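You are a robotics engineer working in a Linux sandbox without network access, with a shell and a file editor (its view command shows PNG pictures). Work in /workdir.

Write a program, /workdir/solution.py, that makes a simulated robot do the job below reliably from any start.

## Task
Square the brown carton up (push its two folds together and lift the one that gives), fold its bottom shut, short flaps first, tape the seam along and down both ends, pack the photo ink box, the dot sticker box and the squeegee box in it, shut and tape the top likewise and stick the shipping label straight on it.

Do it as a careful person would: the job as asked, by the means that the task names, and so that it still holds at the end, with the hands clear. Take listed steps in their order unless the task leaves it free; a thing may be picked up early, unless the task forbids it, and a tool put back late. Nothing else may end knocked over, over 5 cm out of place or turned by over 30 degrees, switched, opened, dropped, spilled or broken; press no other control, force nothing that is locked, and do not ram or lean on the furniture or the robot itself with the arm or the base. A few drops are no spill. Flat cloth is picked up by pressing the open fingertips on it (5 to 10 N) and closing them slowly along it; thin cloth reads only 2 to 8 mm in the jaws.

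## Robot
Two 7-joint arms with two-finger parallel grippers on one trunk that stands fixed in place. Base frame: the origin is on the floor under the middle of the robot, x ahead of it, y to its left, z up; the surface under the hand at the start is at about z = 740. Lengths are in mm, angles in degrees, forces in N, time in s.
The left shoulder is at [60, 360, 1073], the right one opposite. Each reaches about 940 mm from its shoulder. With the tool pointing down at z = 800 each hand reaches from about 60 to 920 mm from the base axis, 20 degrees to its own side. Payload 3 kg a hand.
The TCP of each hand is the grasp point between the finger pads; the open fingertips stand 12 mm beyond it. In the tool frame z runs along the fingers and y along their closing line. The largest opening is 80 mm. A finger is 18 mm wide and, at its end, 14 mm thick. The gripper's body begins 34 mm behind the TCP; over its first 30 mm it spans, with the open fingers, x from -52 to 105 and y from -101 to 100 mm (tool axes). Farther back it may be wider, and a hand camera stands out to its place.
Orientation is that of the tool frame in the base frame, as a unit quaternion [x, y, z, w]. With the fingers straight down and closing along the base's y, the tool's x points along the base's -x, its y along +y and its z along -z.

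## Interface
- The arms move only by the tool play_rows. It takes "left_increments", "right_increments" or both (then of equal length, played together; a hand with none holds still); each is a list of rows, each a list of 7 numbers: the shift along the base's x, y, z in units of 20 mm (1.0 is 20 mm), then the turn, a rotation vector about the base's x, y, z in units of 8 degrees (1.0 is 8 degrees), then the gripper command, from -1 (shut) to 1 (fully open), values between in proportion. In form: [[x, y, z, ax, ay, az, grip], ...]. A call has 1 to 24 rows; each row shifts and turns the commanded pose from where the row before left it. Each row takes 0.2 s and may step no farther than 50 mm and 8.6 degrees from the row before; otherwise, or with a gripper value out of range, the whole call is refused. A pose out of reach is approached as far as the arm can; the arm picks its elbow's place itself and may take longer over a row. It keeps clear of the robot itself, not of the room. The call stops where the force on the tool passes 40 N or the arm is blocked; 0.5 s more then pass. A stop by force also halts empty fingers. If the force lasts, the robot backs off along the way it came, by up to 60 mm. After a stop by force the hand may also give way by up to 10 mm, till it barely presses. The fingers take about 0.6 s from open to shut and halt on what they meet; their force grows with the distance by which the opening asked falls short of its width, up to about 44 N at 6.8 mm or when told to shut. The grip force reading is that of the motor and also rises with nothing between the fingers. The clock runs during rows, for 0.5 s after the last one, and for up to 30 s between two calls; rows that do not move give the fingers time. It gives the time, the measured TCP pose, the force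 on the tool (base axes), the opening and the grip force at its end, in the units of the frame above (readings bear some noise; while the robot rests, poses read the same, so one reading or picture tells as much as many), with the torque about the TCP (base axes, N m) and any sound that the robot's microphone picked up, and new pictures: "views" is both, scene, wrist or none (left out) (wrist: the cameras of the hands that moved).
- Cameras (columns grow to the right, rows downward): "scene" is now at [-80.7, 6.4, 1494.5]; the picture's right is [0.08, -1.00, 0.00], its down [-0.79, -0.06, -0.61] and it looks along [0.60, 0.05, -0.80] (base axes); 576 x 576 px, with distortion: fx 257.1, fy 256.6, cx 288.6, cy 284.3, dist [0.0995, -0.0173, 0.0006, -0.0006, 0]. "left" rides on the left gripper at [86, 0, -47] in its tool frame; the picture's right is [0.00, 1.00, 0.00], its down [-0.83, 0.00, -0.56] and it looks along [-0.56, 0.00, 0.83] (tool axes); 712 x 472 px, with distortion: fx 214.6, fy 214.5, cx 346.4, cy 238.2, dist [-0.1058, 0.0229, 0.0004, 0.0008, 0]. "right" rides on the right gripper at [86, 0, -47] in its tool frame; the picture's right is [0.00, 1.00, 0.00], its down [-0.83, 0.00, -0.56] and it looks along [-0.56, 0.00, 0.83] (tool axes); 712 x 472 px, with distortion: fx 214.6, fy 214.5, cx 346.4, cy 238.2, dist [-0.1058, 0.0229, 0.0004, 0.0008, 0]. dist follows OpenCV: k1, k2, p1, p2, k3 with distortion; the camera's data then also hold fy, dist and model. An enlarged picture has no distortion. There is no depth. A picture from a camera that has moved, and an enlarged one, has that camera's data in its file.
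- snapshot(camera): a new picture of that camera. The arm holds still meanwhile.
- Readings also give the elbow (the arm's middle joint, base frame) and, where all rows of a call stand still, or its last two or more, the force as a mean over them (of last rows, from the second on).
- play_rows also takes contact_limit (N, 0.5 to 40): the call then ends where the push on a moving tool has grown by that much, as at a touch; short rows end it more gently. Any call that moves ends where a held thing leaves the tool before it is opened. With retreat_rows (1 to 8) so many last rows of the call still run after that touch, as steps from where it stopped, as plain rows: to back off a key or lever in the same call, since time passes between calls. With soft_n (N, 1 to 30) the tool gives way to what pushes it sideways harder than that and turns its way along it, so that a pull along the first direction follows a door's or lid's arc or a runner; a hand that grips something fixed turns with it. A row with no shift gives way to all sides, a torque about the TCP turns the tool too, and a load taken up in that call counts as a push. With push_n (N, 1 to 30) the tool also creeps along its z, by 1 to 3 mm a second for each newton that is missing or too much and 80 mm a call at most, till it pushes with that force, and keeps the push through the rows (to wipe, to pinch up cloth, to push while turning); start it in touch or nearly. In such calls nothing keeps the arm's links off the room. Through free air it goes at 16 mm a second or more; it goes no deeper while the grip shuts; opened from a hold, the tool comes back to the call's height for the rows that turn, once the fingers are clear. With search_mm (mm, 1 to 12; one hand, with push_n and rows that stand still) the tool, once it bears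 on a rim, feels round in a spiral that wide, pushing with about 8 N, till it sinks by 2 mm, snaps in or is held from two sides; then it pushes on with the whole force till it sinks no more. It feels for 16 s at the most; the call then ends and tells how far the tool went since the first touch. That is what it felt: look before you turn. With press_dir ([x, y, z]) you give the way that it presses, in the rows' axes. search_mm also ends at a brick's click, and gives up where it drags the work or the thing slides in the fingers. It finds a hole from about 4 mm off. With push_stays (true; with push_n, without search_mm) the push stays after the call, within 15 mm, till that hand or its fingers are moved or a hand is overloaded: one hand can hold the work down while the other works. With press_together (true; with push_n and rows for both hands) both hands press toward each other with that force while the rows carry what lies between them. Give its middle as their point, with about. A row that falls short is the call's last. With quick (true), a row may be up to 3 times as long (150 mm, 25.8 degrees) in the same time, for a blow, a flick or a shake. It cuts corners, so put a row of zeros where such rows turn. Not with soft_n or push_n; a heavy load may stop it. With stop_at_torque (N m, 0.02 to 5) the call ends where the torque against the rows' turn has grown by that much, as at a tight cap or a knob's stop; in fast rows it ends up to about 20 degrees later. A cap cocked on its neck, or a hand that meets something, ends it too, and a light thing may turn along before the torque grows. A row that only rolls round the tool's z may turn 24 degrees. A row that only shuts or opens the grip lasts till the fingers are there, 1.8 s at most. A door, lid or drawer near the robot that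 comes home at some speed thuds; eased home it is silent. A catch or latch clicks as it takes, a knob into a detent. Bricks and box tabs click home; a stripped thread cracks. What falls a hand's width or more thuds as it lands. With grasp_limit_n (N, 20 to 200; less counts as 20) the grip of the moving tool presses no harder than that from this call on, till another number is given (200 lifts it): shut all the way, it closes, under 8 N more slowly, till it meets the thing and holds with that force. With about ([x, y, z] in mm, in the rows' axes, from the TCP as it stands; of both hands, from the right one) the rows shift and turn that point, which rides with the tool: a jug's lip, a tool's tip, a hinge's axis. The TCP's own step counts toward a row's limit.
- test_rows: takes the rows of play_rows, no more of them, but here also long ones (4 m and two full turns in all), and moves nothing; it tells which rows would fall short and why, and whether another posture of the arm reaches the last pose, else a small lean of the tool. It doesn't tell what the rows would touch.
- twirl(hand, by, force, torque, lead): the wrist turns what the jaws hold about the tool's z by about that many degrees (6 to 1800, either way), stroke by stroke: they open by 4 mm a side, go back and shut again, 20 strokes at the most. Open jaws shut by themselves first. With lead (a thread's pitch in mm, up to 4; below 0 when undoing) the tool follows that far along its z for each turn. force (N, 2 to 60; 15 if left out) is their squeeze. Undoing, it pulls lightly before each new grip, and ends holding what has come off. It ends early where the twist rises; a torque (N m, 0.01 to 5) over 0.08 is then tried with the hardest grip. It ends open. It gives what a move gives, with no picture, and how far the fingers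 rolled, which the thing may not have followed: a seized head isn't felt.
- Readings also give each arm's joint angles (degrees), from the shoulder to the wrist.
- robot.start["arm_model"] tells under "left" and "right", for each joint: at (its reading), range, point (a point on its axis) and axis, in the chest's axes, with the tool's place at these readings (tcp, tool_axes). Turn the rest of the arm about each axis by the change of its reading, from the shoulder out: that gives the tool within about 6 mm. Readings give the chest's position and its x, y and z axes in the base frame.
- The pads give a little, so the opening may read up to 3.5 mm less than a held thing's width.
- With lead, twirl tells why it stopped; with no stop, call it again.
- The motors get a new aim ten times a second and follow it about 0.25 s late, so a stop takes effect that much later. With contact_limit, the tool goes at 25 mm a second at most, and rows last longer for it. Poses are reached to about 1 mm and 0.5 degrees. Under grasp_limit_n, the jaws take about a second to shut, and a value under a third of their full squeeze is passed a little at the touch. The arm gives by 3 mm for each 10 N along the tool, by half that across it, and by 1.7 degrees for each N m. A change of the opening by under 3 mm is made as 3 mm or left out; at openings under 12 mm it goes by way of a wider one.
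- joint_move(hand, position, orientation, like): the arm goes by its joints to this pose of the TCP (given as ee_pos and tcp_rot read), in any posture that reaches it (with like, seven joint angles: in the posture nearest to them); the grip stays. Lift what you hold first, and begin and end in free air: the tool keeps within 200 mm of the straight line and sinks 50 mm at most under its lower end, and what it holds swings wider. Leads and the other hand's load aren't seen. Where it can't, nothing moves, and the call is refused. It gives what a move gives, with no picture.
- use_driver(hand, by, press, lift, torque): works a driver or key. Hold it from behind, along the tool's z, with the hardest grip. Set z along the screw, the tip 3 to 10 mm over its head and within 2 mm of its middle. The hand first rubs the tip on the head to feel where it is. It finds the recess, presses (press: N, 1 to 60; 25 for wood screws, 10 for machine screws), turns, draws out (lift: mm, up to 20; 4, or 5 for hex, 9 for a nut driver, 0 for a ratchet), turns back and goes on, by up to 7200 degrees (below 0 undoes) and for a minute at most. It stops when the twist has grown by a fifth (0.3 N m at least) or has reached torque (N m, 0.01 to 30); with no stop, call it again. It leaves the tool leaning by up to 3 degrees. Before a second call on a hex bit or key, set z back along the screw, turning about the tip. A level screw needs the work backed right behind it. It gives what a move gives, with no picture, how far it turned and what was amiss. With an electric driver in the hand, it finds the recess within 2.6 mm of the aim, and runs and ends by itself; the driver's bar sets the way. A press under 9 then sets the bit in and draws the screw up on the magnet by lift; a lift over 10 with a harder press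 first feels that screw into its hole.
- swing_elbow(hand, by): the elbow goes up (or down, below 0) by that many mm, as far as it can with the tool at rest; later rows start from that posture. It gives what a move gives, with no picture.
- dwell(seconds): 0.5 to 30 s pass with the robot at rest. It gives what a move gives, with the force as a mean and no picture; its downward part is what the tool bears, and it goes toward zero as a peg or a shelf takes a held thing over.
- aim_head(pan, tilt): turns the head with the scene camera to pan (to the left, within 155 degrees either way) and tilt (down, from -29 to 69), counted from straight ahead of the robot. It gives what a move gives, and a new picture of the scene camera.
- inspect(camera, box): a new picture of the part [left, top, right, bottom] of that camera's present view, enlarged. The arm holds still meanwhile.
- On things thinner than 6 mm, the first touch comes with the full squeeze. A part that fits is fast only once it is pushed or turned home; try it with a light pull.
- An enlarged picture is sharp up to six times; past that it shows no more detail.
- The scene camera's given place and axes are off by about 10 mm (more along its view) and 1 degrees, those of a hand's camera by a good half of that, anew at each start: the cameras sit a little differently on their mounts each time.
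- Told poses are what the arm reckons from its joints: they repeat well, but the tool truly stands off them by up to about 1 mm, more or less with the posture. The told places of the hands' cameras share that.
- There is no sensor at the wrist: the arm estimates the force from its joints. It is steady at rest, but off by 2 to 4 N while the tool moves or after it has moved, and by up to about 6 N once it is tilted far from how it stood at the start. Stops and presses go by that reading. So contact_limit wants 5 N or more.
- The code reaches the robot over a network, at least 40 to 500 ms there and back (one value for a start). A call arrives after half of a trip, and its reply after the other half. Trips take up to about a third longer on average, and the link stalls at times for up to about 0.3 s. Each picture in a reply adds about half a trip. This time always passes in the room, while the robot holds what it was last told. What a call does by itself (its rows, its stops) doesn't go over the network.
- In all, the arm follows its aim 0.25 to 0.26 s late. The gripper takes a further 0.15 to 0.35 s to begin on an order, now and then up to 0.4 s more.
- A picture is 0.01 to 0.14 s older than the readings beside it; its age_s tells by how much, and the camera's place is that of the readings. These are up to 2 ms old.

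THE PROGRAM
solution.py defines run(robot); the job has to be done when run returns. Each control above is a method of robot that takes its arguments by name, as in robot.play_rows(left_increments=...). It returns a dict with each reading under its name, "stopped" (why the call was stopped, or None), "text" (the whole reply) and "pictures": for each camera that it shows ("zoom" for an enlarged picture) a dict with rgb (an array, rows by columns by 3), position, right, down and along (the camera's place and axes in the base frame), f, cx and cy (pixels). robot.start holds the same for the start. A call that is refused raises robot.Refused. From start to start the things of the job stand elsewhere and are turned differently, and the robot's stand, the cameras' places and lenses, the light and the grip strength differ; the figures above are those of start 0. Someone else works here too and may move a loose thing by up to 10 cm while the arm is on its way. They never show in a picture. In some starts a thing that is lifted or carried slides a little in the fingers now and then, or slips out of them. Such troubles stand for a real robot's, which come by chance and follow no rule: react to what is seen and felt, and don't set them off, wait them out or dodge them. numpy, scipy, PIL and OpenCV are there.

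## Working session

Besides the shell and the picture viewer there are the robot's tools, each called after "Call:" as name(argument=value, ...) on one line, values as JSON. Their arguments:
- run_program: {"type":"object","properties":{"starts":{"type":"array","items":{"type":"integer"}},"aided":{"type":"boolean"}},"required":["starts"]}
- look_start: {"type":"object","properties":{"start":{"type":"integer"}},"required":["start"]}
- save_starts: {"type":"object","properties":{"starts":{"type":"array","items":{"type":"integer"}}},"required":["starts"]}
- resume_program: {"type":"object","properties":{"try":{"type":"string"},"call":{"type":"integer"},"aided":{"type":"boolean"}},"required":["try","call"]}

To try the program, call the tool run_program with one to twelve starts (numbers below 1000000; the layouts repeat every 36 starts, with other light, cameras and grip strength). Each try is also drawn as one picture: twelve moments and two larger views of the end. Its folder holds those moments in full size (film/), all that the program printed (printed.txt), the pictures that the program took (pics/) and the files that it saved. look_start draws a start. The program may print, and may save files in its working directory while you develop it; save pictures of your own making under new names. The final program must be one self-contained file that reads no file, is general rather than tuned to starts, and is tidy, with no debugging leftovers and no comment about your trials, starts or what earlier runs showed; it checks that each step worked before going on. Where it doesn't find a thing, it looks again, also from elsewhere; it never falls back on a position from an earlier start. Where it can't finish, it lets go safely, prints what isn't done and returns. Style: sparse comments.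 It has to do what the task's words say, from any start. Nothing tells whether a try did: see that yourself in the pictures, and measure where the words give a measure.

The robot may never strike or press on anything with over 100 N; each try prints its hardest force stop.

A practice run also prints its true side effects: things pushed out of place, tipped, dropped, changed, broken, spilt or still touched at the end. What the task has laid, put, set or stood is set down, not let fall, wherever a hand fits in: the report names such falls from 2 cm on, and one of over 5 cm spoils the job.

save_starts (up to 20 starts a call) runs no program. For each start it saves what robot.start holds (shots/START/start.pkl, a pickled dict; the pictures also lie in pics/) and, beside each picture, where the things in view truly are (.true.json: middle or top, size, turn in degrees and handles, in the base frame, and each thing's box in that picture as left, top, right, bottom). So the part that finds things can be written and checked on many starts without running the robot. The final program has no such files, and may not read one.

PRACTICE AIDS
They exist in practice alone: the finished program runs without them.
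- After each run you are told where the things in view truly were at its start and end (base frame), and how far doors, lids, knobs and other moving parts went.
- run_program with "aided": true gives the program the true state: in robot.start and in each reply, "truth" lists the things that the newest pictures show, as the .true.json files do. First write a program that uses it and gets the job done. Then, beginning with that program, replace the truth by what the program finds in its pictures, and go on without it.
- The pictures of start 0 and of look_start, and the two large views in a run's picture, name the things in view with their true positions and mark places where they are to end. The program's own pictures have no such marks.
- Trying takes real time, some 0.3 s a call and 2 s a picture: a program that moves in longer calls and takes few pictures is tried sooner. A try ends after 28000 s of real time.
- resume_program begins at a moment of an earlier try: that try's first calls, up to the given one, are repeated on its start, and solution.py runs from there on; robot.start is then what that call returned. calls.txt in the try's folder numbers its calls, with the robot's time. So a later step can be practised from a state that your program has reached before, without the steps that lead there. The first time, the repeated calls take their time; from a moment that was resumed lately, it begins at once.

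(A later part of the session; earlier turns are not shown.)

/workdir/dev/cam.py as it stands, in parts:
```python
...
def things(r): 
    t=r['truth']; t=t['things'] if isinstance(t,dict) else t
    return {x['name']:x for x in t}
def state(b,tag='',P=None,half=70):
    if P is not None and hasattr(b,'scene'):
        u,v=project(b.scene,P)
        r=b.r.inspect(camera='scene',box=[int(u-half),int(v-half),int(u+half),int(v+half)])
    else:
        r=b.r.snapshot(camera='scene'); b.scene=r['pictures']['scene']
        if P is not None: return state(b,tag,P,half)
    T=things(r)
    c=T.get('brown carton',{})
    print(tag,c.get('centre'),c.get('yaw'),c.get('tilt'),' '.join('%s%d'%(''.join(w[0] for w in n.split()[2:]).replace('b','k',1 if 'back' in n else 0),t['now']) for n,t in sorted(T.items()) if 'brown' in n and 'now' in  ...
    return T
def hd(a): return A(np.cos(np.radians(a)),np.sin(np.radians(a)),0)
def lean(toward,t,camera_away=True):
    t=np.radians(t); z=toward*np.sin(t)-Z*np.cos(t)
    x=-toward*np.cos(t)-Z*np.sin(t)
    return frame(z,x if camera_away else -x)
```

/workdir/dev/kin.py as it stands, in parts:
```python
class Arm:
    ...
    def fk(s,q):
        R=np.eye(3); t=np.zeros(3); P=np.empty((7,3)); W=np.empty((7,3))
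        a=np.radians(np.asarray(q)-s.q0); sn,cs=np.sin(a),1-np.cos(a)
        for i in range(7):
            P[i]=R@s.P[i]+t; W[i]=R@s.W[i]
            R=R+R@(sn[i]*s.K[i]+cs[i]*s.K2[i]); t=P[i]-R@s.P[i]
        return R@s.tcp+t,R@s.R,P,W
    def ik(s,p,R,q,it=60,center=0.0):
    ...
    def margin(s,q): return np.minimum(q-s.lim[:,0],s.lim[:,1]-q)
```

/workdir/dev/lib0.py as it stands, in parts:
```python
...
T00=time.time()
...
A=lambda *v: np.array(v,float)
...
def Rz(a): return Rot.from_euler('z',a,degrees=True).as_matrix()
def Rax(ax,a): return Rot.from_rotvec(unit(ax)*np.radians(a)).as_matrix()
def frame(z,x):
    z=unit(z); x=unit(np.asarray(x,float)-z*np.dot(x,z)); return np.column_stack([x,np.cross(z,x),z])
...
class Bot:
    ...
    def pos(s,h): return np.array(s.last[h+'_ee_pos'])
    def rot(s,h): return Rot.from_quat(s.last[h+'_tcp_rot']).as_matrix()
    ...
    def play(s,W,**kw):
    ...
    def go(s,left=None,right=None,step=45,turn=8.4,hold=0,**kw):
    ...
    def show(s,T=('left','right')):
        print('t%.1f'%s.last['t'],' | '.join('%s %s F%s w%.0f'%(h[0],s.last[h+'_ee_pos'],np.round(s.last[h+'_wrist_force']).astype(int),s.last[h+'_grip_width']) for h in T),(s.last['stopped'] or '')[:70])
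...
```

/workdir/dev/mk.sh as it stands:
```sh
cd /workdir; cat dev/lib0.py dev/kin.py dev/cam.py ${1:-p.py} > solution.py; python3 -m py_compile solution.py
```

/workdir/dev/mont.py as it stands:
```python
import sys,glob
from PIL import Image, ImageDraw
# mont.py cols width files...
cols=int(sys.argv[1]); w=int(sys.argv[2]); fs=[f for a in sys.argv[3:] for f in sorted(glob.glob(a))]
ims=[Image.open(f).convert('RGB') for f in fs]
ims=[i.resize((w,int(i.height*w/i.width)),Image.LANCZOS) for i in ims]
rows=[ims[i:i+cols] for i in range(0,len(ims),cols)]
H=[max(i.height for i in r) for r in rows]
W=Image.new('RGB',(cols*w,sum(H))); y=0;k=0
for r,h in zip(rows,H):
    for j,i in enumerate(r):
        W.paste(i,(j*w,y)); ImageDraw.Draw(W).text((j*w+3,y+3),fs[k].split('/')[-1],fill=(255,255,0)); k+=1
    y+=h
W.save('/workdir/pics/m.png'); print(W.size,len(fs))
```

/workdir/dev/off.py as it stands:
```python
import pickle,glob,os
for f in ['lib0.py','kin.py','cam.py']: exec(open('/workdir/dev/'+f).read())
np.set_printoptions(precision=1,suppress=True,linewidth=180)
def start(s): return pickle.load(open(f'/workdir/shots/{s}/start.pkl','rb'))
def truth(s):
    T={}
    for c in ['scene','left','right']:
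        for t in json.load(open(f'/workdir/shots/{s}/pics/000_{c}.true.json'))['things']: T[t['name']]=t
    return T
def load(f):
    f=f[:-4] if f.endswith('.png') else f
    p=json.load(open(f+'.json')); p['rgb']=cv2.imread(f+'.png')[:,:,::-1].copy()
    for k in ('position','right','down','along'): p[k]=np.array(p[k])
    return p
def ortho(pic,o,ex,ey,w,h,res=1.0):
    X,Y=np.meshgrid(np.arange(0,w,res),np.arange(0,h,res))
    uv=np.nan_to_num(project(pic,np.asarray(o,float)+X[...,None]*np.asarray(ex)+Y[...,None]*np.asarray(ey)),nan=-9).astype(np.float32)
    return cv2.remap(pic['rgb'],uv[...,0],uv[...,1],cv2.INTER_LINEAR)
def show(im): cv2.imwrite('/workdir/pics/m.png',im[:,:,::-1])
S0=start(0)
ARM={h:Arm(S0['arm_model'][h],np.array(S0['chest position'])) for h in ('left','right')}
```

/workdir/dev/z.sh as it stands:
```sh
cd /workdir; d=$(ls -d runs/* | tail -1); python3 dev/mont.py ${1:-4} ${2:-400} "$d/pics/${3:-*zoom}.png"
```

View /workdir/pics/m.png

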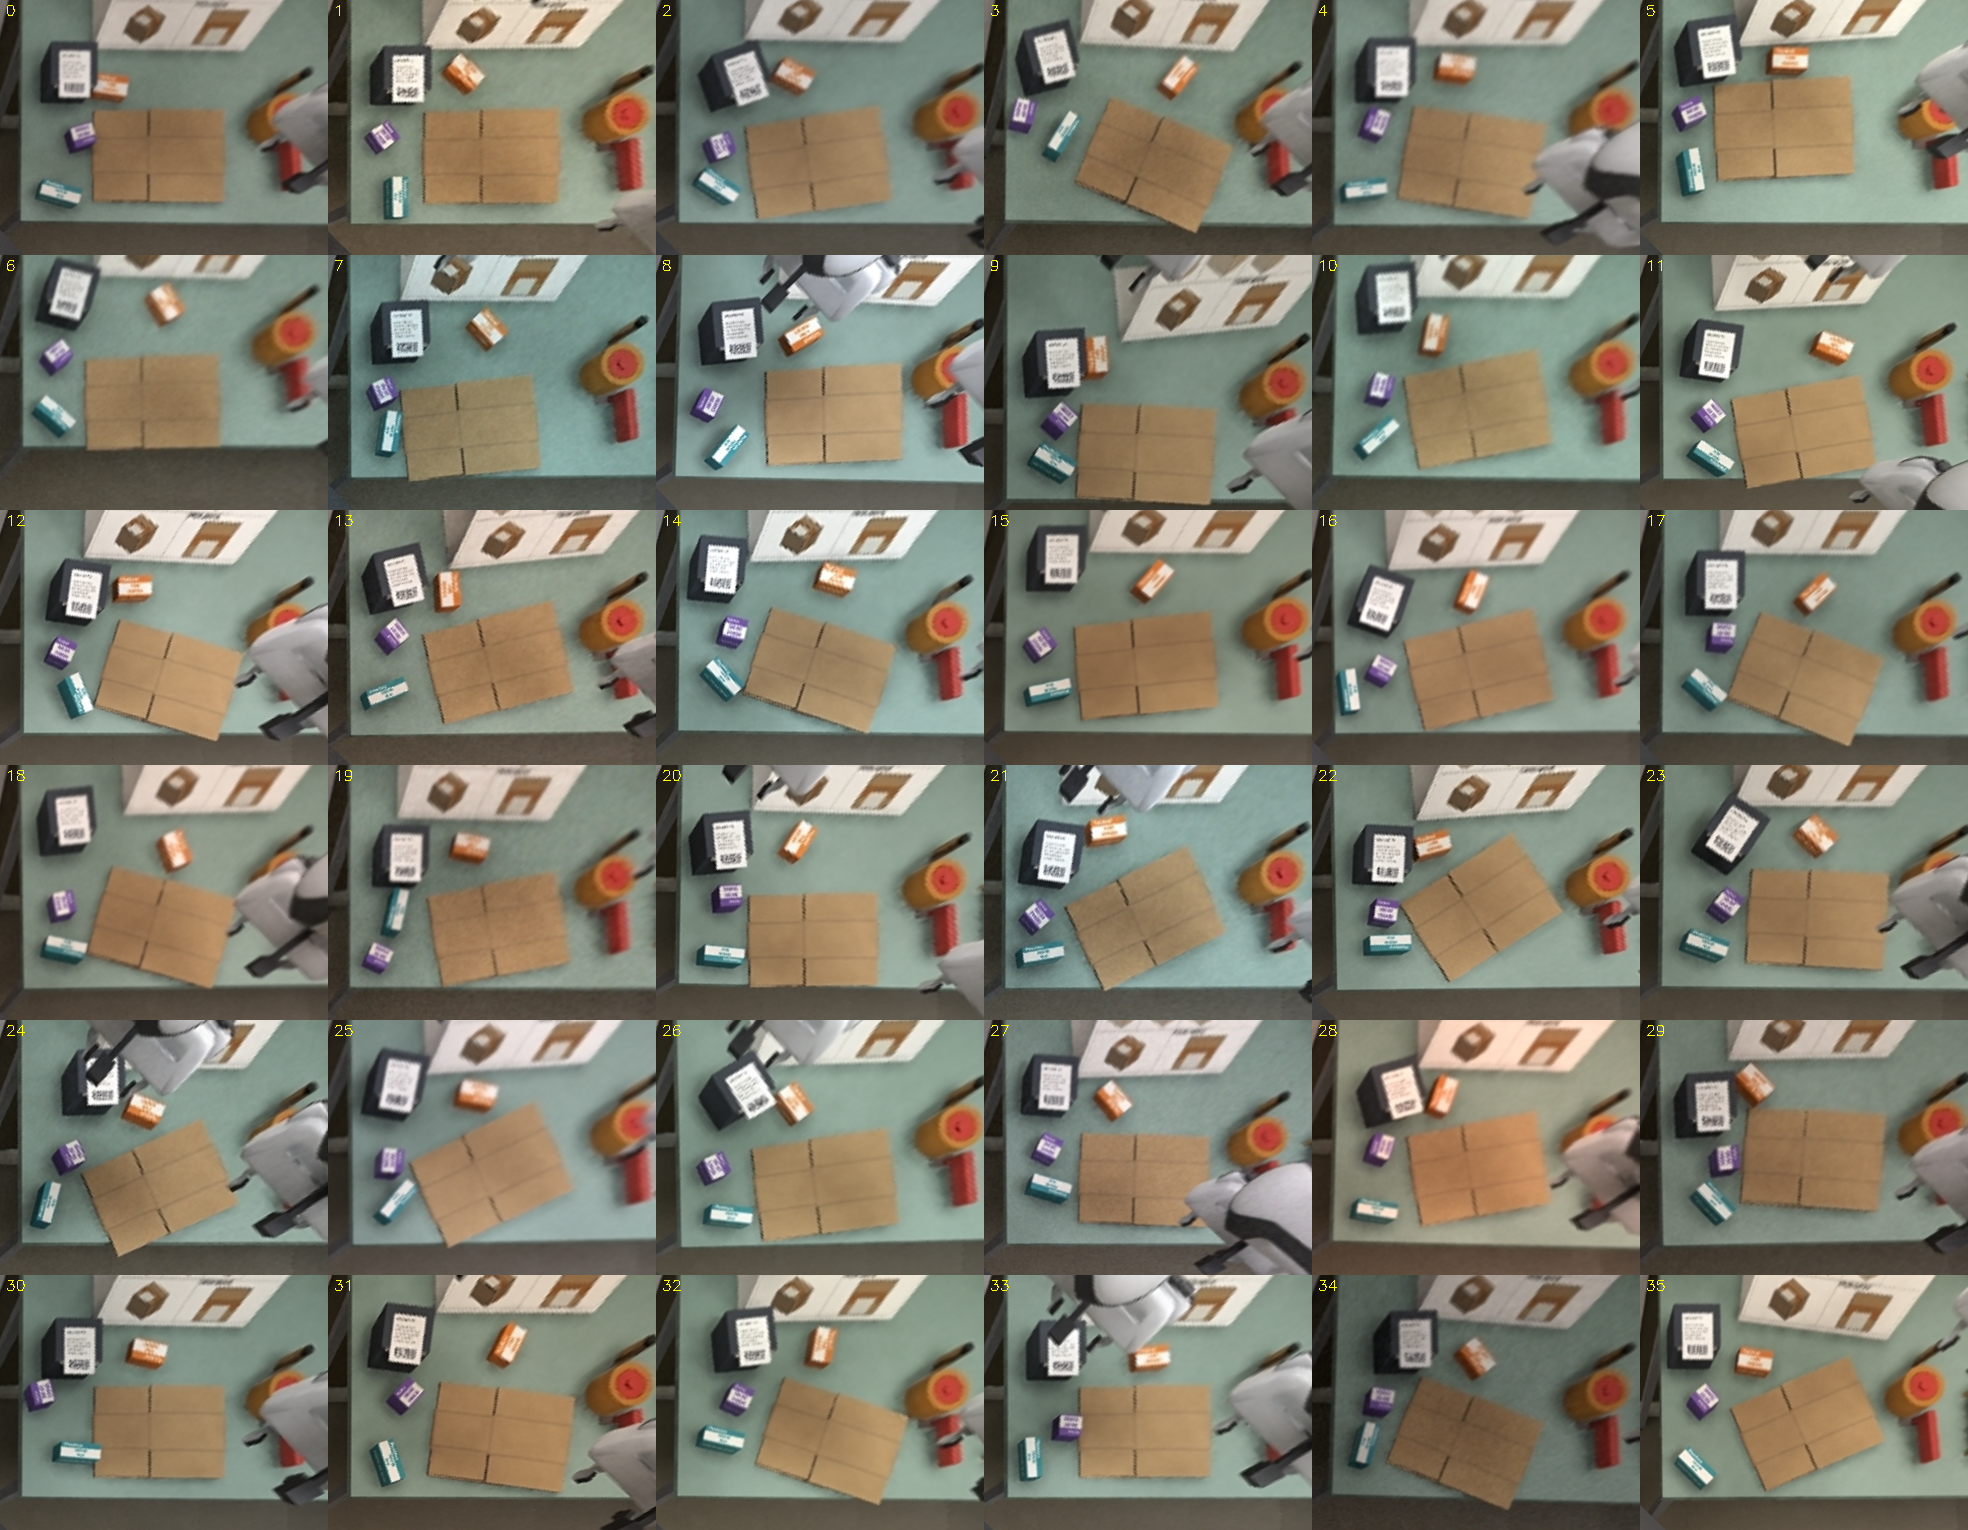

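```bash
cd /workdir; cat >> dev/off.py <<'E'
U=A(1,-1,0)/2**.5; V=A(1,1,0)/2**.5
CORNERS=[A(205,-23,740),A(205,-164,740),A(276,-94,740),A(276,48,740),A(240,83,740),A(240,-129,740)]
def seeds(h):
    sg=1 if h=='right' else -1
    out=[]
    for q1,q3 in [(0,0),(-40,50),(40,-50),(-70,80),(70,-80)]:
        for q5 in (-90,0,90):
            for q7 in (-160,-45,70): out.append([q1,20,q3,110,q5,60,q7])
    return out
def track(h,poses,q):
    a=ARM[h]; Q=[]; worst=0
    for i,(p,R) in enumerate(poses):
        if i:
            p0,R0=poses[i-1]; rv=Rot.from_matrix(R@R0.T).as_rotvec()
            n=int(max(np.linalg.norm(p-p0)/80,np.linalg.norm(rv)/0.35))+1
            for k in range(1,n):
                q,e=a.ik(p0+(p-p0)*k/n,Rot.from_rotvec(rv*k/n).as_matrix()@R0,q,12,0.15); worst=max(worst,e)
        q,e=a.ik(p,R,q,60 if i==0 else 25,0.15); Q.append(q); worst=max(worst,e)
        if worst>8: break
    return np.array(Q),worst
def best(h,poses,sd=None):
    res=[]; seen=[]
    for s in (sd or seeds(h)):
        q,e=ARM[h].ik(*poses[0],s,50,0.15)
        if e>3 or any(abs(q-x).max()<25 for x in seen): continue
        seen.append(q)
        Q,w=track(h,poses,q)
        if w<8:
            el=min(ARM[h].fk(x)[2][3][2] for x in Q)
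            res.append((min(min(ARM[h].margin(x).min() for x in Q),25)+min(el-1150,0)*0.1+el*0.005,min(ARM[h].margin(x).min() for x in Q),el,Q))
    return max(res,key=lambda r:r[0]) if res else None
def rep(tag,h,f,cs=CORNERS,v=0):
    o=[]
    for C in cs:
        r=best(h,f(C)); o.append('--' if r is None else '%d/%d'%(r[1],r[2]))
        if v and r is not None and C is cs[0]: print(r[3].round())
    print(tag,h,' '.join(o))
E
cat > /tmp/a.py <<'E'
exec(open('/workdir/dev/off.py').read())
def tilt(d,t,up=True):  # horizontal direction d, pitched down by t, camera up/down
    t=np.radians(t); z=d*np.cos(t)-Z*np.sin(t); return frame(z,Z if up else -Z)
for sg in (1,-1):
    def f(C):
        R=frame(V,U*sg); p=C+U*410+V*15+Z*105
        R2=Rax(U,-90)@R
        return [(p-V*60,R),(p,R),(p+Z*170+V*100,R2),(C+U*380+V*180+Z*245,Rz(-25)@R2)]
    rep('stand cam %d'%sg,'right',f,v=1)
for dg in (-55,-70,-90):
  for h,sg in (('left',1),('right',-1)):
    def f(C):
        W=C+U*370+V*135+Z*125; d=hd(dg)*sg
        return [(W-d*210+Z*120,tilt(d,25)),(W-d*210,tilt(d,25)),(W-d*60,tilt(d,25))]
    rep('squeeze %d'%dg,h,f,v=dg==-70)
E
time python3 /tmp/a.py
```

```text
stand cam 1 right -- -- -- -- -- --
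[[ -81.   41.   47.  153.   95.   62.  -96.]
 [ -75.   47.   51.  149.  104.   57. -100.]
 [ -86.   -6.   99.  126.    7.   53.   54.]
 [ -89.  -39.  100.  116.   44.   64.   61.]]
stand cam -1 right 20/1252 31/1301 33/1294 26/1296 21/1293 31/1297
squeeze -55 left 3/1255 -- 5/1207 16/1290 15/1315 1/1172
squeeze -55 right 36/1145 -- -- -- 31/1115 --
[[ 81.   2. -47. 140. 121.  39.  37.]
 [ 62.  22. -29. 138. 133.  55.  26.]
 [ 41.  34.   2. 111. 135.  35.  26.]]
squeeze -70 left 29/1289 22/1212 33/1224 38/1284 30/1307 28/1220
[[-27.  35.  10.  92.  42. 100.  43.]
 [-24.  46.   7.  90.  42.  93.  36.]
 [-16.  35.  12. 111.  51.  78.  34.]]
squeeze -70 right 53/1234 42/1177 33/1127 44/1188 51/1226 38/1157
squeeze -90 left 49/1272 47/1203 46/1200 57/1256 50/1283 47/1204
squeeze -90 right 46/1306 53/1268 56/1253 60/1283 52/1302 57/1262
real	0m50.894s
user	0m50.267s
sys	0m0.137s
```

```bash
cd /workdir; cat >> dev/cam.py <<'E'
U=A(1,-1,0)/2**.5; V=A(1,1,0)/2**.5
def tilt(d,t,up=True):
    t=np.radians(t); z=d*np.cos(t)-Z*np.sin(t); return frame(z,(d*np.sin(t)+Z*np.cos(t))*(1 if up else -1))
def jm(b,h,p,R,like=None):
    kw={} if like is None else {'like':[float(x) for x in like]}
    b.last=b.r.joint_move(hand=h,position=[float(x) for x in p],orientation=list(Rot.from_matrix(R).as_quat()),**kw)
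    b.cmd[h]=(b.pos(h),b.rot(h)); b.show([h]); print('  q',np.round(b.last[h+'_joint angles']))
def J(b): print('  q',*[np.round(b.last[h+'_joint angles']).astype(int) for h in ('left','right')])
class Count:
    def __init__(s,r,n): s.r=r; s.n=n; s.start=r.start; s.Refused=r.Refused
    def __getattr__(s,k):
        f=getattr(s.r,k)
        def g(**kw):
            x=f(**kw); s.n+=1; return x
        return g
def stages(robot,L,first=None,run=None,upto=None):
    import pickle
    S={'n':0}
    if first: S=pickle.load(open('/workdir/runs/%s/%s.pkl'%(run,first),'rb'))
    b=Bot(Count(robot,S['n']))
    if first: b.cmd,b.grip,b.scene=S['cmd'],S['grip'],S['scene']
    else: b.scene={k:v for k,v in robot.start['pictures']['scene'].items() if k!='rgb'}
    names=[f.__name__ for f in L]
    for f in L[names.index(first)+1 if first else 0:]:
        if f(b,S) is False: break
        S.update(n=b.r.n,cmd=b.cmd,grip=b.grip,scene=b.scene); pickle.dump(S,open(f.__name__+'.pkl','wb'))
        print('==',f.__name__,'call',b.r.n,'real %.0f'%(time.time()-T00))
        if f.__name__==upto: break
E
cat > p.py <<'E'
def drag(b,S):
    T=things(b.r.start); S['O']=O=A(205,-164,740)
    C=A(*T['brown carton']['centre'][:2],740); y0=T['brown carton']['yaw']
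    C1=O+U*345+V*135
    def hands(C,y,z):
        u=hd(y); return dict(left=(C-u*55+Z*z,lean(u,15),0),right=(C+u*190+Z*z,lean(-u,0),0))
    b.go(**hands(C,y0,50)); b.go(**hands(C,y0,18.5),step=10)
    b.go(**hands(C1,-45,18.5),step=20)
    b.go(**hands(C1,-45,50)); S['C']=C1
    state(b,'dragged',C1); print(C1)
def opening(b,S):
    C=S['C']; u=U
    RL,RR=lean(u,0),lean(-u,10)
    b.go(left=(C-u*124+Z*40,RL,50),right=(C+u*275+Z*40,RR,50))
    b.go(left=(C-u*122+Z*13.5,RL),right=(C+u*275+Z*15,RR),step=10)
    b.go(left=(C-u*114+Z*13.5,RL),right=(C+u*266+Z*15,RR),step=4)
    b.go(right=(C+u*262+Z*20,RR),step=2)
    b.go(right=(C+u*255+Z*30,RR),step=1.5)
    piv=C+u*103+Z*3.5
    p=b.pos('right')
    r=np.linalg.norm(p-piv); a=np.degrees(np.arcsin((p-piv)[2]/r)); print(r,a)
    arc=lambda a0,a1,n:[(piv+(r-1)*(u*np.cos(a)+Z*np.sin(a)),lean(-u,10+np.degrees(a)*0.3)) for a in np.radians(np.linspace(a0,a1,n+1)[1:])]
    b.play({'right':arc(a,45,8)})
    state(b,'a45',C+u*75)
    # left hand leans back and rises on the wall
    n=10
    b.play({'right':arc(45,90,n),'left':[(C-u*(114+3*k)+Z*(13.5+30*min(1,k*1.5)),lean(u,38*min(1,k*1.3))) for k in np.arange(1,n+1)/n]})
    state(b,'a90',C+u*75)
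    b.play({'right':arc(90,40,8)})
    b.go(right=(b.pos('right')+u*50+Z*50,),left=(b.pos('left')-u*30+Z*120,lean(u,10)))
    S['T']=state(b,'rel',C+u*75)
def stand(b,S):
    T=S['T']; f=T['brown carton back bottom flap']; al=T['brown carton left wall']['now']
    C=A(*T['brown carton']['centre'][:2],740); u=hd(T['brown carton']['yaw']); v=np.cross(Z,u)
    off=150*np.cos(np.radians(al)); hgt=150*np.sin(np.radians(al))
    p=C+u*(off/2)-v*112+Z*(f['centre'][2]-740)
    R=frame(v,-u)
    b.go(left=(A(430,200,1050),))
    jm(b,'right',p-v*70+Z*30,R,[-81,41,47,153,95,62,-96])
    b.go(right=(p-v*40,R,40))
    b.go(right=(p,R),step=15)
    b.go(right=(None,None,0),hold=2)
    b.go(right=(p+Z*40,R),hold=1)
    state(b,'lifted',C)
    Q=Rax(u,-90); rel=-v*112+Z*(hgt/2+1.75)   # TCP from the carton's middle
    b.go(right=(p+Z*170+v*50,Q@R))
    dg=np.degrees(np.arctan2(hgt,210+off))
    Q=Rz(-85-T['brown carton']['yaw']-dg)@Q
    W=S['O']+U*370+V*130; S['W']=W
    b.go(right=(W+Z*150+Q@rel,Q@R)); J(b)
    state(b,'hang',W+Z*100)
    b.go(right=(W+Z*126+Q@rel,Q@R),step=8)
    state(b,'down',W+Z*100)
    b.go(right=(None,None,40),hold=2)
    b.go(right=(b.pos('right')+Z*70,))
    state(b,'stood',W+Z*100); print(W)
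def run(robot):
    stages(robot,[drag,opening,stand])
E
sh dev/mk.sh
```

```text
(no output)
```

Call:
run_program(starts=[1], aided=true)

```text
start 1: the program ran to its end; ended at 57 s after 32 calls; force stops 0; side effects: none; picture: runs/011_start1/film.png
truly, at the start (base frame, mm): brown carton middle [562.0, -244.0, 742.0], turned -45.0 degrees; photo ink box middle [346.0, -192.0, 761.0], turned -134.0 degrees; brown carton inside top [531.0, -275.0, 818.0], turned -45.0 degrees; dot sticker box middle [436.0, -50.0, 759.0], turned -100.0 degrees; squeegee box middle [716.0, -85.0, 752.0], turned 94.0 degrees; shipping label middle [548.0, 11.0, 815.0], turned -45.0 degrees; label feeder middle [566.0, 29.0, 777.0], turned -45.0 degrees; brown carton back bottom flap middle [605.0, -413.0, 751.0], turned to 0.0 degrees (shut 90.0, open 0.0); brown carton front bottom flap middle [499.0, -307.0, 742.0], turned to 0.0 degrees (shut 90.0, open 0.0); brown carton left bottom flap middle [481.0, -283.0, 748.0], turned to 0.0 degrees (shut 90.0, open 0.0); brown carton left top flap middle [601.0, -163.0, 748.0], turned to 0.0 degrees (shut 90.0, open 0.0); brown carton back wall middle [668.0, -350.0, 751.0], turned to 178.0 degrees (shut 90.0, open 0.0); brown carton front top flap middle [625.0, -181.0, 742.0], turned to 0.0 degrees (shut 90.0, open 0.0); light switch rocker middle [872.0, 165.0, 1193.0], turned to 7.0 degrees (shut -7.0, open 7.0); brown carton left wall middle [541.0, -223.0, 748.0], turned to 2.0 degrees (shut 90.0, open 0.0); carton leaflet middle [915.0, -40.0, 873.0], turned -45.0 degrees
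truly, at the end (base frame, mm): brown carton middle [598.0, -188.0, 742.0], turned -97.0 degrees; photo ink box middle [345.0, -191.0, 761.0], turned -133.0 degrees; brown carton inside top [554.0, -183.0, 818.0], turned -97.0 degrees; dot sticker box middle [436.0, -50.0, 759.0], turned -100.0 degrees; squeegee box middle [737.0, -49.0, 752.0], turned 118.0 degrees; shipping label middle [548.0, 11.0, 815.0], turned -45.0 degrees; brown carton back wall middle [584.0, -309.0, 834.0], turned to 144.0 degrees (shut 90.0, open 0.0); brown carton back top flap middle [672.0, -319.0, 834.0], turned to 0.0 degrees (shut 90.0, open 0.0); brown carton back bottom flap middle [496.0, -298.0, 834.0], turned to 0.2 degrees (shut 90.0, open 0.0); brown carton left wall middle [603.0, -143.0, 789.0], turned to 36.0 degrees (shut 90.0, open 0.0); brown carton left top flap middle [688.0, -153.0, 789.0], turned to 0.0 degrees (shut 90.0, open 0.0); door lever middle [609.0, 483.0, 1021.0], turned to -0.0 degrees (shut 0.0, open 40.0); label feeder middle [566.0, 29.0, 777.0], turned -45.0 degrees; brown carton front top flap middle [686.0, -199.0, 742.0], turned to 0.3 degrees (shut 90.0, open 0.0); brown carton left bottom flap middle [519.0, -133.0, 789.0], turned to 0.1 degrees (shut 90.0, open 0.0); brown carton front bottom flap middle [510.0, -178.0, 742.0], turned to 0.1 degrees (shut 90.0, open 0.0)
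truly, parts that move: brown carton back bottom flap turns from 90 (shut) to 0 (open) degrees: 0 at the start, 0 to 0.2 on the way, 0.2 at the end; brown carton front bottom flap turns from 90 (shut) to 0 (open) degrees: 0 at the start, 0 to 0.1 on the way, 0.1 at the end; brown carton left bottom flap turns from 90 (shut) to 0 (open) degrees: 0 at the start, 0 to 0.1 on the way, 0.1 at the end; brown carton left top flap turns from 90 (shut) to 0 (open) degrees: 0 at the start, 0 to 0 on the way, 0 at the end; brown carton back wall turns from 90 (shut) to 0 (open) degrees: 178 at the start, 62.4 to 178 on the way, 144 at the end; brown carton front top flap turns from 90 (shut) to 0 (open) degrees: 0 at the start, 0 to 0.3 on the way, 0.3 at the end; light switch rocker turns from -7 (shut) to 7 (open) degrees: 7 at the start, 7 to 7 on the way, 7 at the end; brown carton left wall turns from 90 (shut) to 0 (open) degrees: 2 at the start, 2 to 117.6 on the way, 36 at the end
t4.3 l [523.4, -205.7, 790.0] F[-1  3  0] w0 | r [695.3, -377.3, 790.8] F[ 0 -1  0] w0 
t6.1 l [522.7, -206.2, 762.9] F[0 1 6] w0 | r [696.5, -377.4, 763.8] F[-3  0 10] w0 
t8.1 l [506.8, -273.2, 763.0] F[1 5 7] w0 | r [680.2, -444.3, 763.8] F[ 2  5 10] w0 
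t9.6 l [505.3, -273.6, 789.2] F[-2  1 -3] w0 | r [678.2, -446.2, 791.2] F[0 1 1] w0 
dragged [547.0, -311.0, 742.0] -45.0 0 kbf0 ktf0 kw178 fbf0 ftf0 lbf0 ltf0 lw2
[ 544.41125497 -312.49242405  740.        ]
== drag call 5 real 12
t11.6 l [456.6, -225.1, 780.3] F[-1  1 -1] w50 | r [737.8, -506.0, 780.5] F[1 2 0] w50 
t13.4 l [458.2, -226.6, 753.8] F[ 0  1 -2] w50 | r [738.5, -505.9, 755.7] F[1 2 2] w50 
t15.0 l [463.4, -231.6, 753.5] F[2 2 0] w50 | r [731.9, -499.8, 756.4] F[0 1 1] w50 
t16.8 r [730.1, -499.5, 762.0] F[ 4 -2  1] w50 
t19.6 r [727.6, -497.8, 773.7] F[ 10 -10   0] w50 
160.44128846566844 10.84955656186692
t22.0 r [697.7, -467.0, 860.4] F[ 5 -4  4] w50 
a45 [545.0, -310.0, 742.0] -45.0 0 kbf0 ktf0 kw132 fbf0 ftf0 lbf0 ltf0 lw47 rbf0 rw47
t25.2 r [616.4, -384.7, 903.5] F[ 0  0 -2] w50 | l [461.5, -231.0, 796.8] F[-1  8 17] w50 
a90 [562.0, -327.0, 773.0] -45.0 13 kbf0 ktf0 kw62 fbf0 ftf0 lbf0 ltf0 lw117 rbf0
t28.0 r [703.4, -470.5, 846.7] F[0 3 0] w50 
t30.0 l [440.1, -210.5, 916.5] F[ 0  2 -1] w50 | r [737.8, -504.1, 897.2] F[0 2 0] w50 
rel [535.0, -303.0, 742.0] -45.0 0 kbf0 ktf0 kw129 fbf0 ftf0 lbf0 ltf0 lw50 rbf0
== opening call 17 real 43
t33.6 l [429.8, 199.3, 1049.5] F[ 2  1 -1] w50 
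t37.0 r [439.9, -465.5, 891.8] F[-2  2  2] w49 
  q [-94.  27.  44. 151.  79.  73. -79.]
t38.4 r [460.7, -443.8, 862.2] F[-1  2  1] w39 
t40.3 r [489.4, -415.6, 862.5] F[-1  0  0] w39 
t42.1 r [489.4, -415.6, 862.5] F[-1  1 -1] w0 
t43.7 r [489.5, -415.3, 902.2] F[0 3 0] w0 
lifted [598.0, -188.0, 742.0] -97.0 0 kbf0 ktf0 kw144 fbf0 ftf0 lbf0 ltf0 lw36 rbf-1
t47.5 r [524.8, -380.1, 1032.6] F[1 1 0] w0 
t50.2 r [615.4, -350.2, 1002.2] F[-1  0  2] w0 
  q [ 21 -29   1 153   6  46 -26] [-102  -57   87  117   59   78   68]
hang [598.0, -188.0, 742.0] -97.0 0 kbf0 ktf0 kw144 fbf0 ftf0 lbf0 ltf0 lw36
t52.4 r [615.5, -350.5, 978.2] F[0 1 1] w0 
down [598.0, -188.0, 742.0] -97.0 0 kbf0 ktf0 kw144 fbf0 ftf0 lbf0 ltf0 lw36
t54.9 r [615.5, -350.3, 978.3] F[0 1 1] w40 
t56.3 r [615.1, -350.3, 1048.7] F[0 1 0] w40 
stood [598.0, -188.0, 742.0] -97.0 0 kbf0 ktf0 kw144 fbf0 ftf0 lbf0 ltf0 lw36
[ 558.55339059 -333.70562748  740.        ]
== stand call 32 real 80
```

```bash
cd /workdir; sh dev/z.sh 4 400
```

```text
(1600, 800) 8
```

View /workdir/pics/m.png

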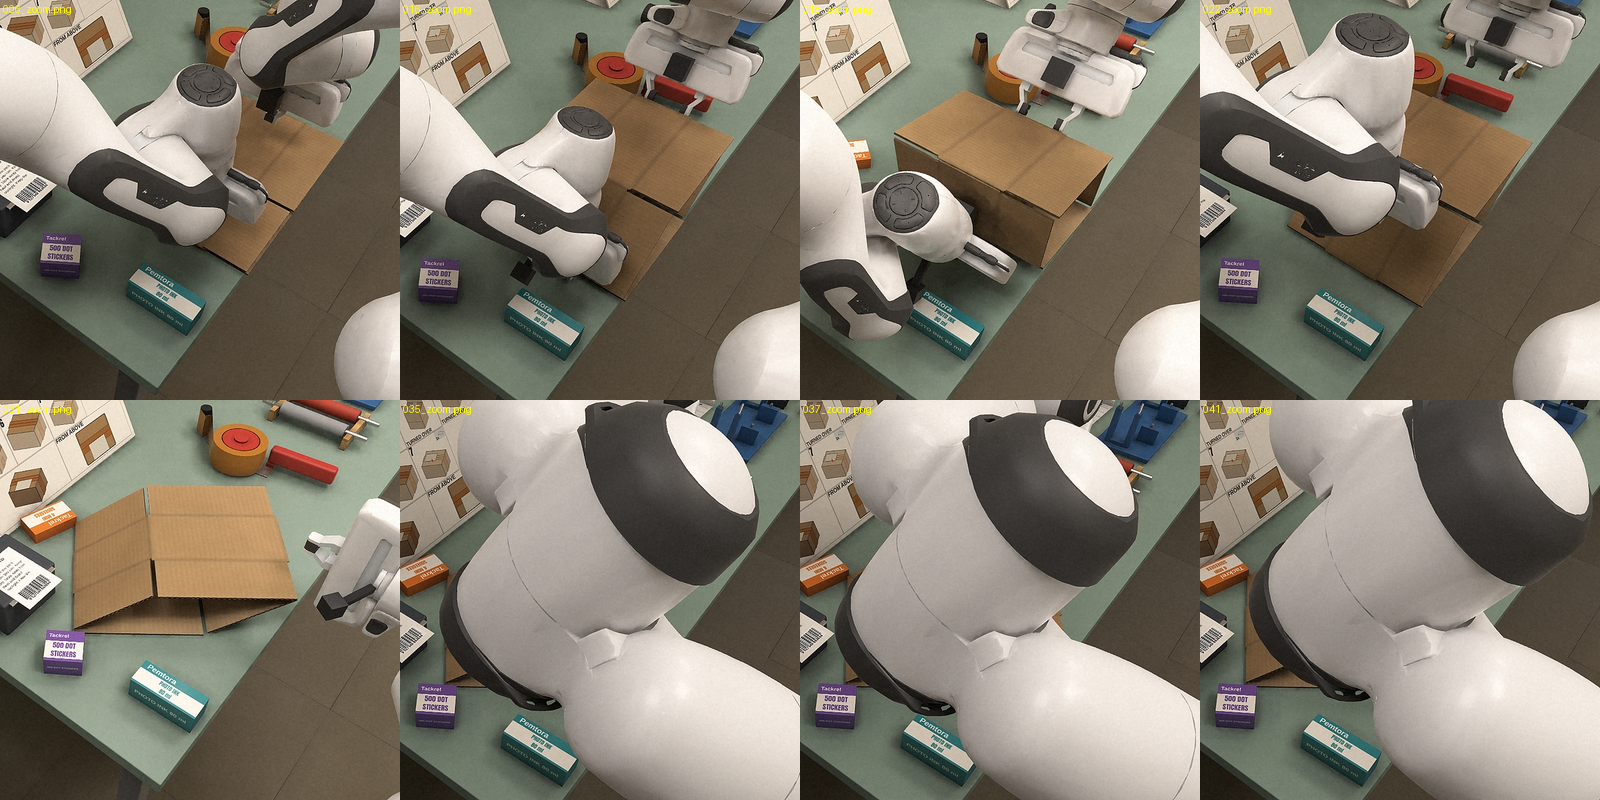

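```bash
cd /workdir; python3 - <<'E'
s=open('dev/cam.py').read()
s=s.replace("x=f(**kw); s.n+=1; return x","x=f(**kw); s.n+=1\n            open('log.jsonl','a').write(json.dumps([s.n,k,{a:v for a,v in kw.items()},{a:v for a,v in x.items() if a not in ('pictures','truth','text')},x.get('text','') if x.get('stopped') or 'sound' in x.get('text','') else ''],default=lambda o:np.asarray(o).tolist())+'\\n')\n            for key in x:\n                if 'sound' in key or 'heard' in key: print('  SOUND',x[key])\n            return x")
open('dev/cam.py','w').write(s)
s=open('p.py').read()
s=s[:s.index('def opening')]+'''def opening(b,S):
    C=S['C']; u=U
    RL,RR=lean(u,0),lean(-u,10,False)
    b.quiet=True
    b.go(left=(C-u*124+Z*40,RL,50),right=(C+u*275+Z*40,RR,50))
    b.go(left=(C-u*122+Z*13.5,RL),right=(C+u*275+Z*15,RR),step=10)
    b.go(left=(C-u*114+Z*13.5,RL),right=(C+u*266+Z*15,RR),step=4)
    b.quiet=False
    b.go(right=(C+u*259+Z*15,RR),step=3)
    b.go(right=(C+u*254+Z*30,RR),step=2)
    piv=C+u*(105+10)+Z*(3.5+7)
    arc=lambda a0,a1,n:[(piv+147*(u*np.cos(a)+Z*np.sin(a)),RR) for a in np.radians(np.linspace(a0,a1,n+1)[1:])]
    b.play({'right':arc(8,45,8)})
    state(b,'a45')
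    n=10
    b.play({'right':arc(45,88,n),'left':[(C-u*(114+8*k**3)+Z*(13.5+45*min(1,k*1.5)),lean(u,38*min(1,k*1.3))) for k in np.arange(1,n+1)/n]})
    state(b,'a90',C+u*75)
    b.play({'right':arc(88,25,14)})
    b.go(right=(b.pos('right')+u*30+Z*90,),left=(b.pos('left')-u*30+Z*120,lean(u,10)))
    S['T']=state(b,'rel',C+u*75)
def stand(b,S):
    T=S['T']; f=T['brown carton back bottom flap']; al=T['brown carton left wall']['now']
    C=A(*T['brown carton']['centre'][:2],740); u=hd(T['brown carton']['yaw']); v=np.cross(Z,u)
    off=150*np.cos(np.radians(al)); hgt=150*np.sin(np.radians(al))
    p=C+u*(off/2)-v*112+Z*(f['centre'][2]-740)
    R=frame(v,-u)
    b.quiet=True
    b.go(left=(A(430,200,1050),),right=(p-v*120+u*60+Z*130,lean(v,0)@Rz(90)))
    b.go(right=(p-v*60+Z*30,R,40)); J(b)
    b.go(right=(p-v*40,R))
    b.go(right=(p,R),step=15)
    b.quiet=False
    b.go(right=(None,None,0),hold=2)
    b.go(right=(p+Z*230,R))
    state(b,'lifted',C+Z*150)
    Q=Rax(u,-90); rel=-v*112+Z*(hgt/2+1.75)   # TCP from the carton's middle
    dg=np.degrees(np.arctan2(hgt,210+off))
    Q=Rz(95-T['brown carton']['yaw']-dg)@Q
    W=S['O']+U*370+V*130; S['W']=W
    b.go(right=(W+Z*220+Q@rel,Q@R)); J(b)
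    b.go(right=(W+Z*150+Q@rel,Q@R))
    state(b,'hang',W+Z*100)
    b.go(right=(W+Z*126+Q@rel,Q@R),step=8)
    state(b,'down',W+Z*100)
    b.go(right=(None,None,40),hold=2)
    b.go(right=(b.pos('right')+Z*70,))
    S['T']=state(b,'stood',W+Z*100); print(W)
def run(robot):
    stages(robot,[drag,opening,stand])
'''
open('p.py','w').write(s)
E
sh dev/mk.sh; python3 -c "
exec(open('/workdir/dev/off.py').read()); print(lean(V,0)@Rz(90), -U)"
```

```text
[[-0.7  0.7  0. ]
 [ 0.7  0.7  0. ]
 [ 0.   0.  -1. ]] [-0.7  0.7 -0. ]
```

Call:
run_program(starts=[1], aided=true)

```text
start 1: the program crashed; ended at 19 s after 11 calls; force stops 0; side effects: none; picture: runs/012_start1/film.png
truly, at the start (base frame, mm): brown carton middle [562.0, -244.0, 742.0], turned -45.0 degrees; photo ink box middle [346.0, -192.0, 761.0], turned -134.0 degrees; brown carton inside top [531.0, -275.0, 818.0], turned -45.0 degrees; dot sticker box middle [436.0, -50.0, 759.0], turned -100.0 degrees; squeegee box middle [716.0, -85.0, 752.0], turned 94.0 degrees; shipping label middle [548.0, 11.0, 815.0], turned -45.0 degrees; label feeder middle [566.0, 29.0, 777.0], turned -45.0 degrees; brown carton back bottom flap middle [605.0, -413.0, 751.0], turned to 0.0 degrees (shut 90.0, open 0.0); brown carton front bottom flap middle [499.0, -307.0, 742.0], turned to 0.0 degrees (shut 90.0, open 0.0); brown carton left bottom flap middle [481.0, -283.0, 748.0], turned to 0.0 degrees (shut 90.0, open 0.0); brown carton left top flap middle [601.0, -163.0, 748.0], turned to 0.0 degrees (shut 90.0, open 0.0); brown carton back wall middle [668.0, -350.0, 751.0], turned to 178.0 degrees (shut 90.0, open 0.0); brown carton front top flap middle [625.0, -181.0, 742.0], turned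 to 0.0 degrees (shut 90.0, open 0.0); light switch rocker middle [872.0, 165.0, 1193.0], turned to 7.0 degrees (shut -7.0, open 7.0); brown carton left wall middle [541.0, -223.0, 748.0], turned to 2.0 degrees (shut 90.0, open 0.0); carton leaflet middle [915.0, -40.0, 873.0], turned -45.0 degrees
truly, at the end (base frame, mm): brown carton middle [546.0, -312.0, 742.0], turned -45.0 degrees; photo ink box middle [346.0, -192.0, 761.0], turned -134.0 degrees; brown carton inside top [515.0, -343.0, 818.0], turned -45.0 degrees; dot sticker box middle [436.0, -50.0, 759.0], turned -100.0 degrees; squeegee box middle [716.0, -85.0, 752.0], turned 94.0 degrees; shipping label middle [548.0, 11.0, 815.0], turned -45.0 degrees; brown carton left wall middle [525.0, -290.0, 748.0], turned to 2.0 degrees (shut 90.0, open 0.0); brown carton back wall middle [652.0, -417.0, 751.0], turned to 178.0 degrees (shut 90.0, open 0.0); brown carton left bottom flap middle [465.0, -351.0, 748.0], turned to 0.0 degrees (shut 90.0, open 0.0); brown carton left top flap middle [584.0, -230.0, 748.0], turned to 0.0 degrees (shut 90.0, open 0.0); brown carton back bottom flap middle [590.0, -480.0, 751.0], turned to 0.0 degrees (shut 90.0, open 0.0); brown carton back top flap middle [715.0, -354.0, 751.0], turned to 0.0 degrees (shut 90.0, open 0.0); brown carton front bottom flap middle [483.0, -375.0, 742.0], turned to 0.1 degrees (shut 90.0, open 0.0); brown carton front top flap middle [608.0, -249.0, 742.0], turned to 0.1 degrees (shut 90.0, open 0.0); red tape gun middle [874.0, -480.0, 769.0], turned 50.0 degrees; label feeder middle [566.0, 29.0, 777.0], turned -45.0 degrees
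truly, parts that move: brown carton back bottom flap turns from 90 (shut) to 0 (open) degrees: 0 at the start, 0 to 0 on the way, 0 at the end; brown carton front bottom flap turns from 90 (shut) to 0 (open) degrees: 0 at the start, 0 to 0.1 on the way, 0.1 at the end; brown carton left bottom flap turns from 90 (shut) to 0 (open) degrees: 0 at the start, 0 to 0 on the way, 0 at the end; brown carton left top flap turns from 90 (shut) to 0 (open) degrees: 0 at the start, 0 to 0 on the way, 0 at the end; brown carton back wall turns from 90 (shut) to 0 (open) degrees: 178 at the start, 178 to 178 on the way, 178 at the end; brown carton front top flap turns from 90 (shut) to 0 (open) degrees: 0 at the start, 0 to 0.1 on the way, 0.1 at the end; light switch rocker turns from -7 (shut) to 7 (open) degrees: 7 at the start, 7 to 7 on the way, 7 at the end; brown carton left wall turns from 90 (shut) to 0 (open) degrees: 2 at the start, 2 to 2 on the way, 2 at the end
t4.3 l [523.0, -205.8, 789.8] F[0 3 0] w0 | r [695.5, -377.7, 790.6] F[ 0 -1  0] w0 
t6.1 l [522.8, -206.3, 762.9] F[0 1 7] w0 | r [696.5, -377.5, 763.8] F[-2  0  9] w0 
t8.1 l [506.7, -273.0, 763.0] F[2 5 7] w0 | r [680.3, -443.9, 763.8] F[ 2  4 10] w0 
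t9.5 l [505.6, -273.9, 789.4] F[ 0  2 -4] w0 | r [678.3, -446.1, 790.3] F[0 1 1] w0 
dragged [546.0, -312.0, 742.0] -45.0 0 kbf0 ktf0 kw178 fbf0 ftf0 lbf0 ltf0 lw2
[ 544.41125497 -312.49242405  740.        ]
== drag call 5 real 14
t17.1 r [708.3, -475.2, 786.1] F[1 1 0] w50 
t18.4 r [707.3, -474.0, 785.7] F[1 0 0] w50 
Traceback (most recent call last):
  File "solution.py", line 218, in run
    stages(robot,[drag,opening,stand])
    ~~~~~~^^^^^^^^^^^^^^^^^^^^^^^^^^^^
  File "solution.py", line 156, in stages
    if f(b,S) is False: break
       ~^^^^^
  File "solution.py", line 182, in opening
    b.play({'right':arc(8,45,8)})
    ~~~~~~^^^^^^^^^^^^^^^^^^^^^^^
  File "solution.py", line 34, in play
    s.last=s.r.play_rows(**{h+'_increments':rows[h][i:i+24] for h in rows},**kw)
           ~~~~~~~~~~~~~^^^^^^^^^^^^^^^^^^^^^^^^^^^^^^^^^^^^^^^^^^^^^^^^^^^^^^^^
  File "solution.py", line 141, in g
    x=f(**kw); s.n+=1
Refused: row 1 steps farther than a row can; nothing moved
```

```bash
cd /workdir; sh dev/z.sh 3 400
```

```text
(1200, 400) 1
```

View /workdir/pics/m.png

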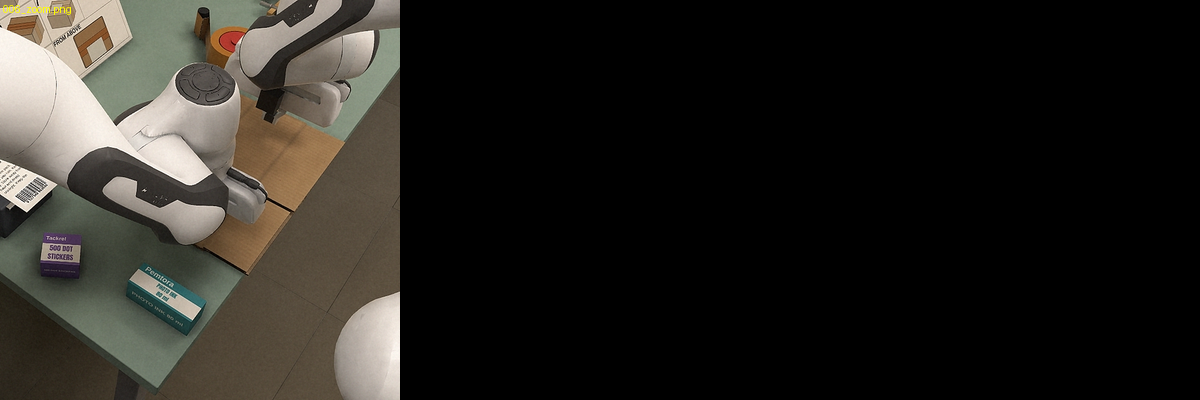

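```bash
cd /workdir; cat > dev/lg.py <<'E'
import json,sys,glob,numpy as np
d=sys.argv[1]; d=sorted(glob.glob('/workdir/runs/*'))[-1] if d=='-' else glob.glob('/workdir/runs/%s*'%d)[0]
a,b=int(sys.argv[2]),int(sys.argv[3]); hs=sys.argv[4:] or ['left','right']
for l in open(d+'/log.jsonl'):
    n,k,kw,x,t=json.loads(l)
    if a<=n<=b and 'left_ee_pos' in x:
        print(n,k,x['t'],*['%s %s F%s q%s w%s'%(h[0],x[h+'_ee_pos'],np.round(x[h+'_wrist_force']).astype(int),np.round(x[h+'_joint angles']).astype(int),x[h+'_grip_width']) for h in hs],x['stopped'],{k:v for k,v in x.items() if not k.startswith(('left_','right_','chest','head','left joints','right joints')) and k not in('t','stopped')})
E
python3 dev/lg.py - 4 12 right
```

```text
4 play_rows 9.5 r [678.3, -446.1, 790.3] F[0 1 1] q[ -23   39   15  109  -17   34 -132] w0.0 None {}
6 play_rows 13.8 r [709.5, -479.3, 785.9] F[0 1 0] q[ -69   99   87   93  -92   84 -209] w49.6 None {'right hand out of reach, approached as far as the arm can': 'row 13 (row 13: joint 2, 7 at its end (1 is at the shoulder); short by 3.0 mm and 3.0 degrees)'}
7 play_rows 14.8 r [709.2, -477.0, 785.9] F[0 1 0] q[ -69   99   86   93  -92   84 -209] w49.6 None {'right hand out of reach, approached as far as the arm can': 'row 1 (row 1: joint 2, 7 at its end (1 is at the shoulder); short by 3.0 mm and 4.0 degrees)'}
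8 play_rows 15.9 r [709.3, -475.8, 785.8] F[0 1 0] q[ -69   99   86   93  -92   84 -209] w49.6 None {'right hand out of reach, approached as far as the arm can': 'row 1 (row 1: joint 2, 7 at its end (1 is at the shoulder); short by 2.0 mm and 3.0 degrees)'}
9 play_rows 17.1 r [708.3, -475.2, 786.1] F[1 1 0] q[ -69   99   86   94  -92   84 -209] w49.6 None {'right hand out of reach, approached as far as the arm can': 'row 2 (row 2: joint 2, 7 at its end (1 is at the shoulder); short by 3.0 mm and 6.0 degrees)'}
10 play_rows 18.4 r [707.3, -474.0, 785.7] F[1 0 0] q[ -70   99   86   94  -92   84 -209] w49.6 None {'right hand out of reach, approached as far as the arm can': 'row 2 (row 2: joint 2, 7 at its end (1 is at the shoulder); short by 3.0 mm and 6.0 degrees)'}
```

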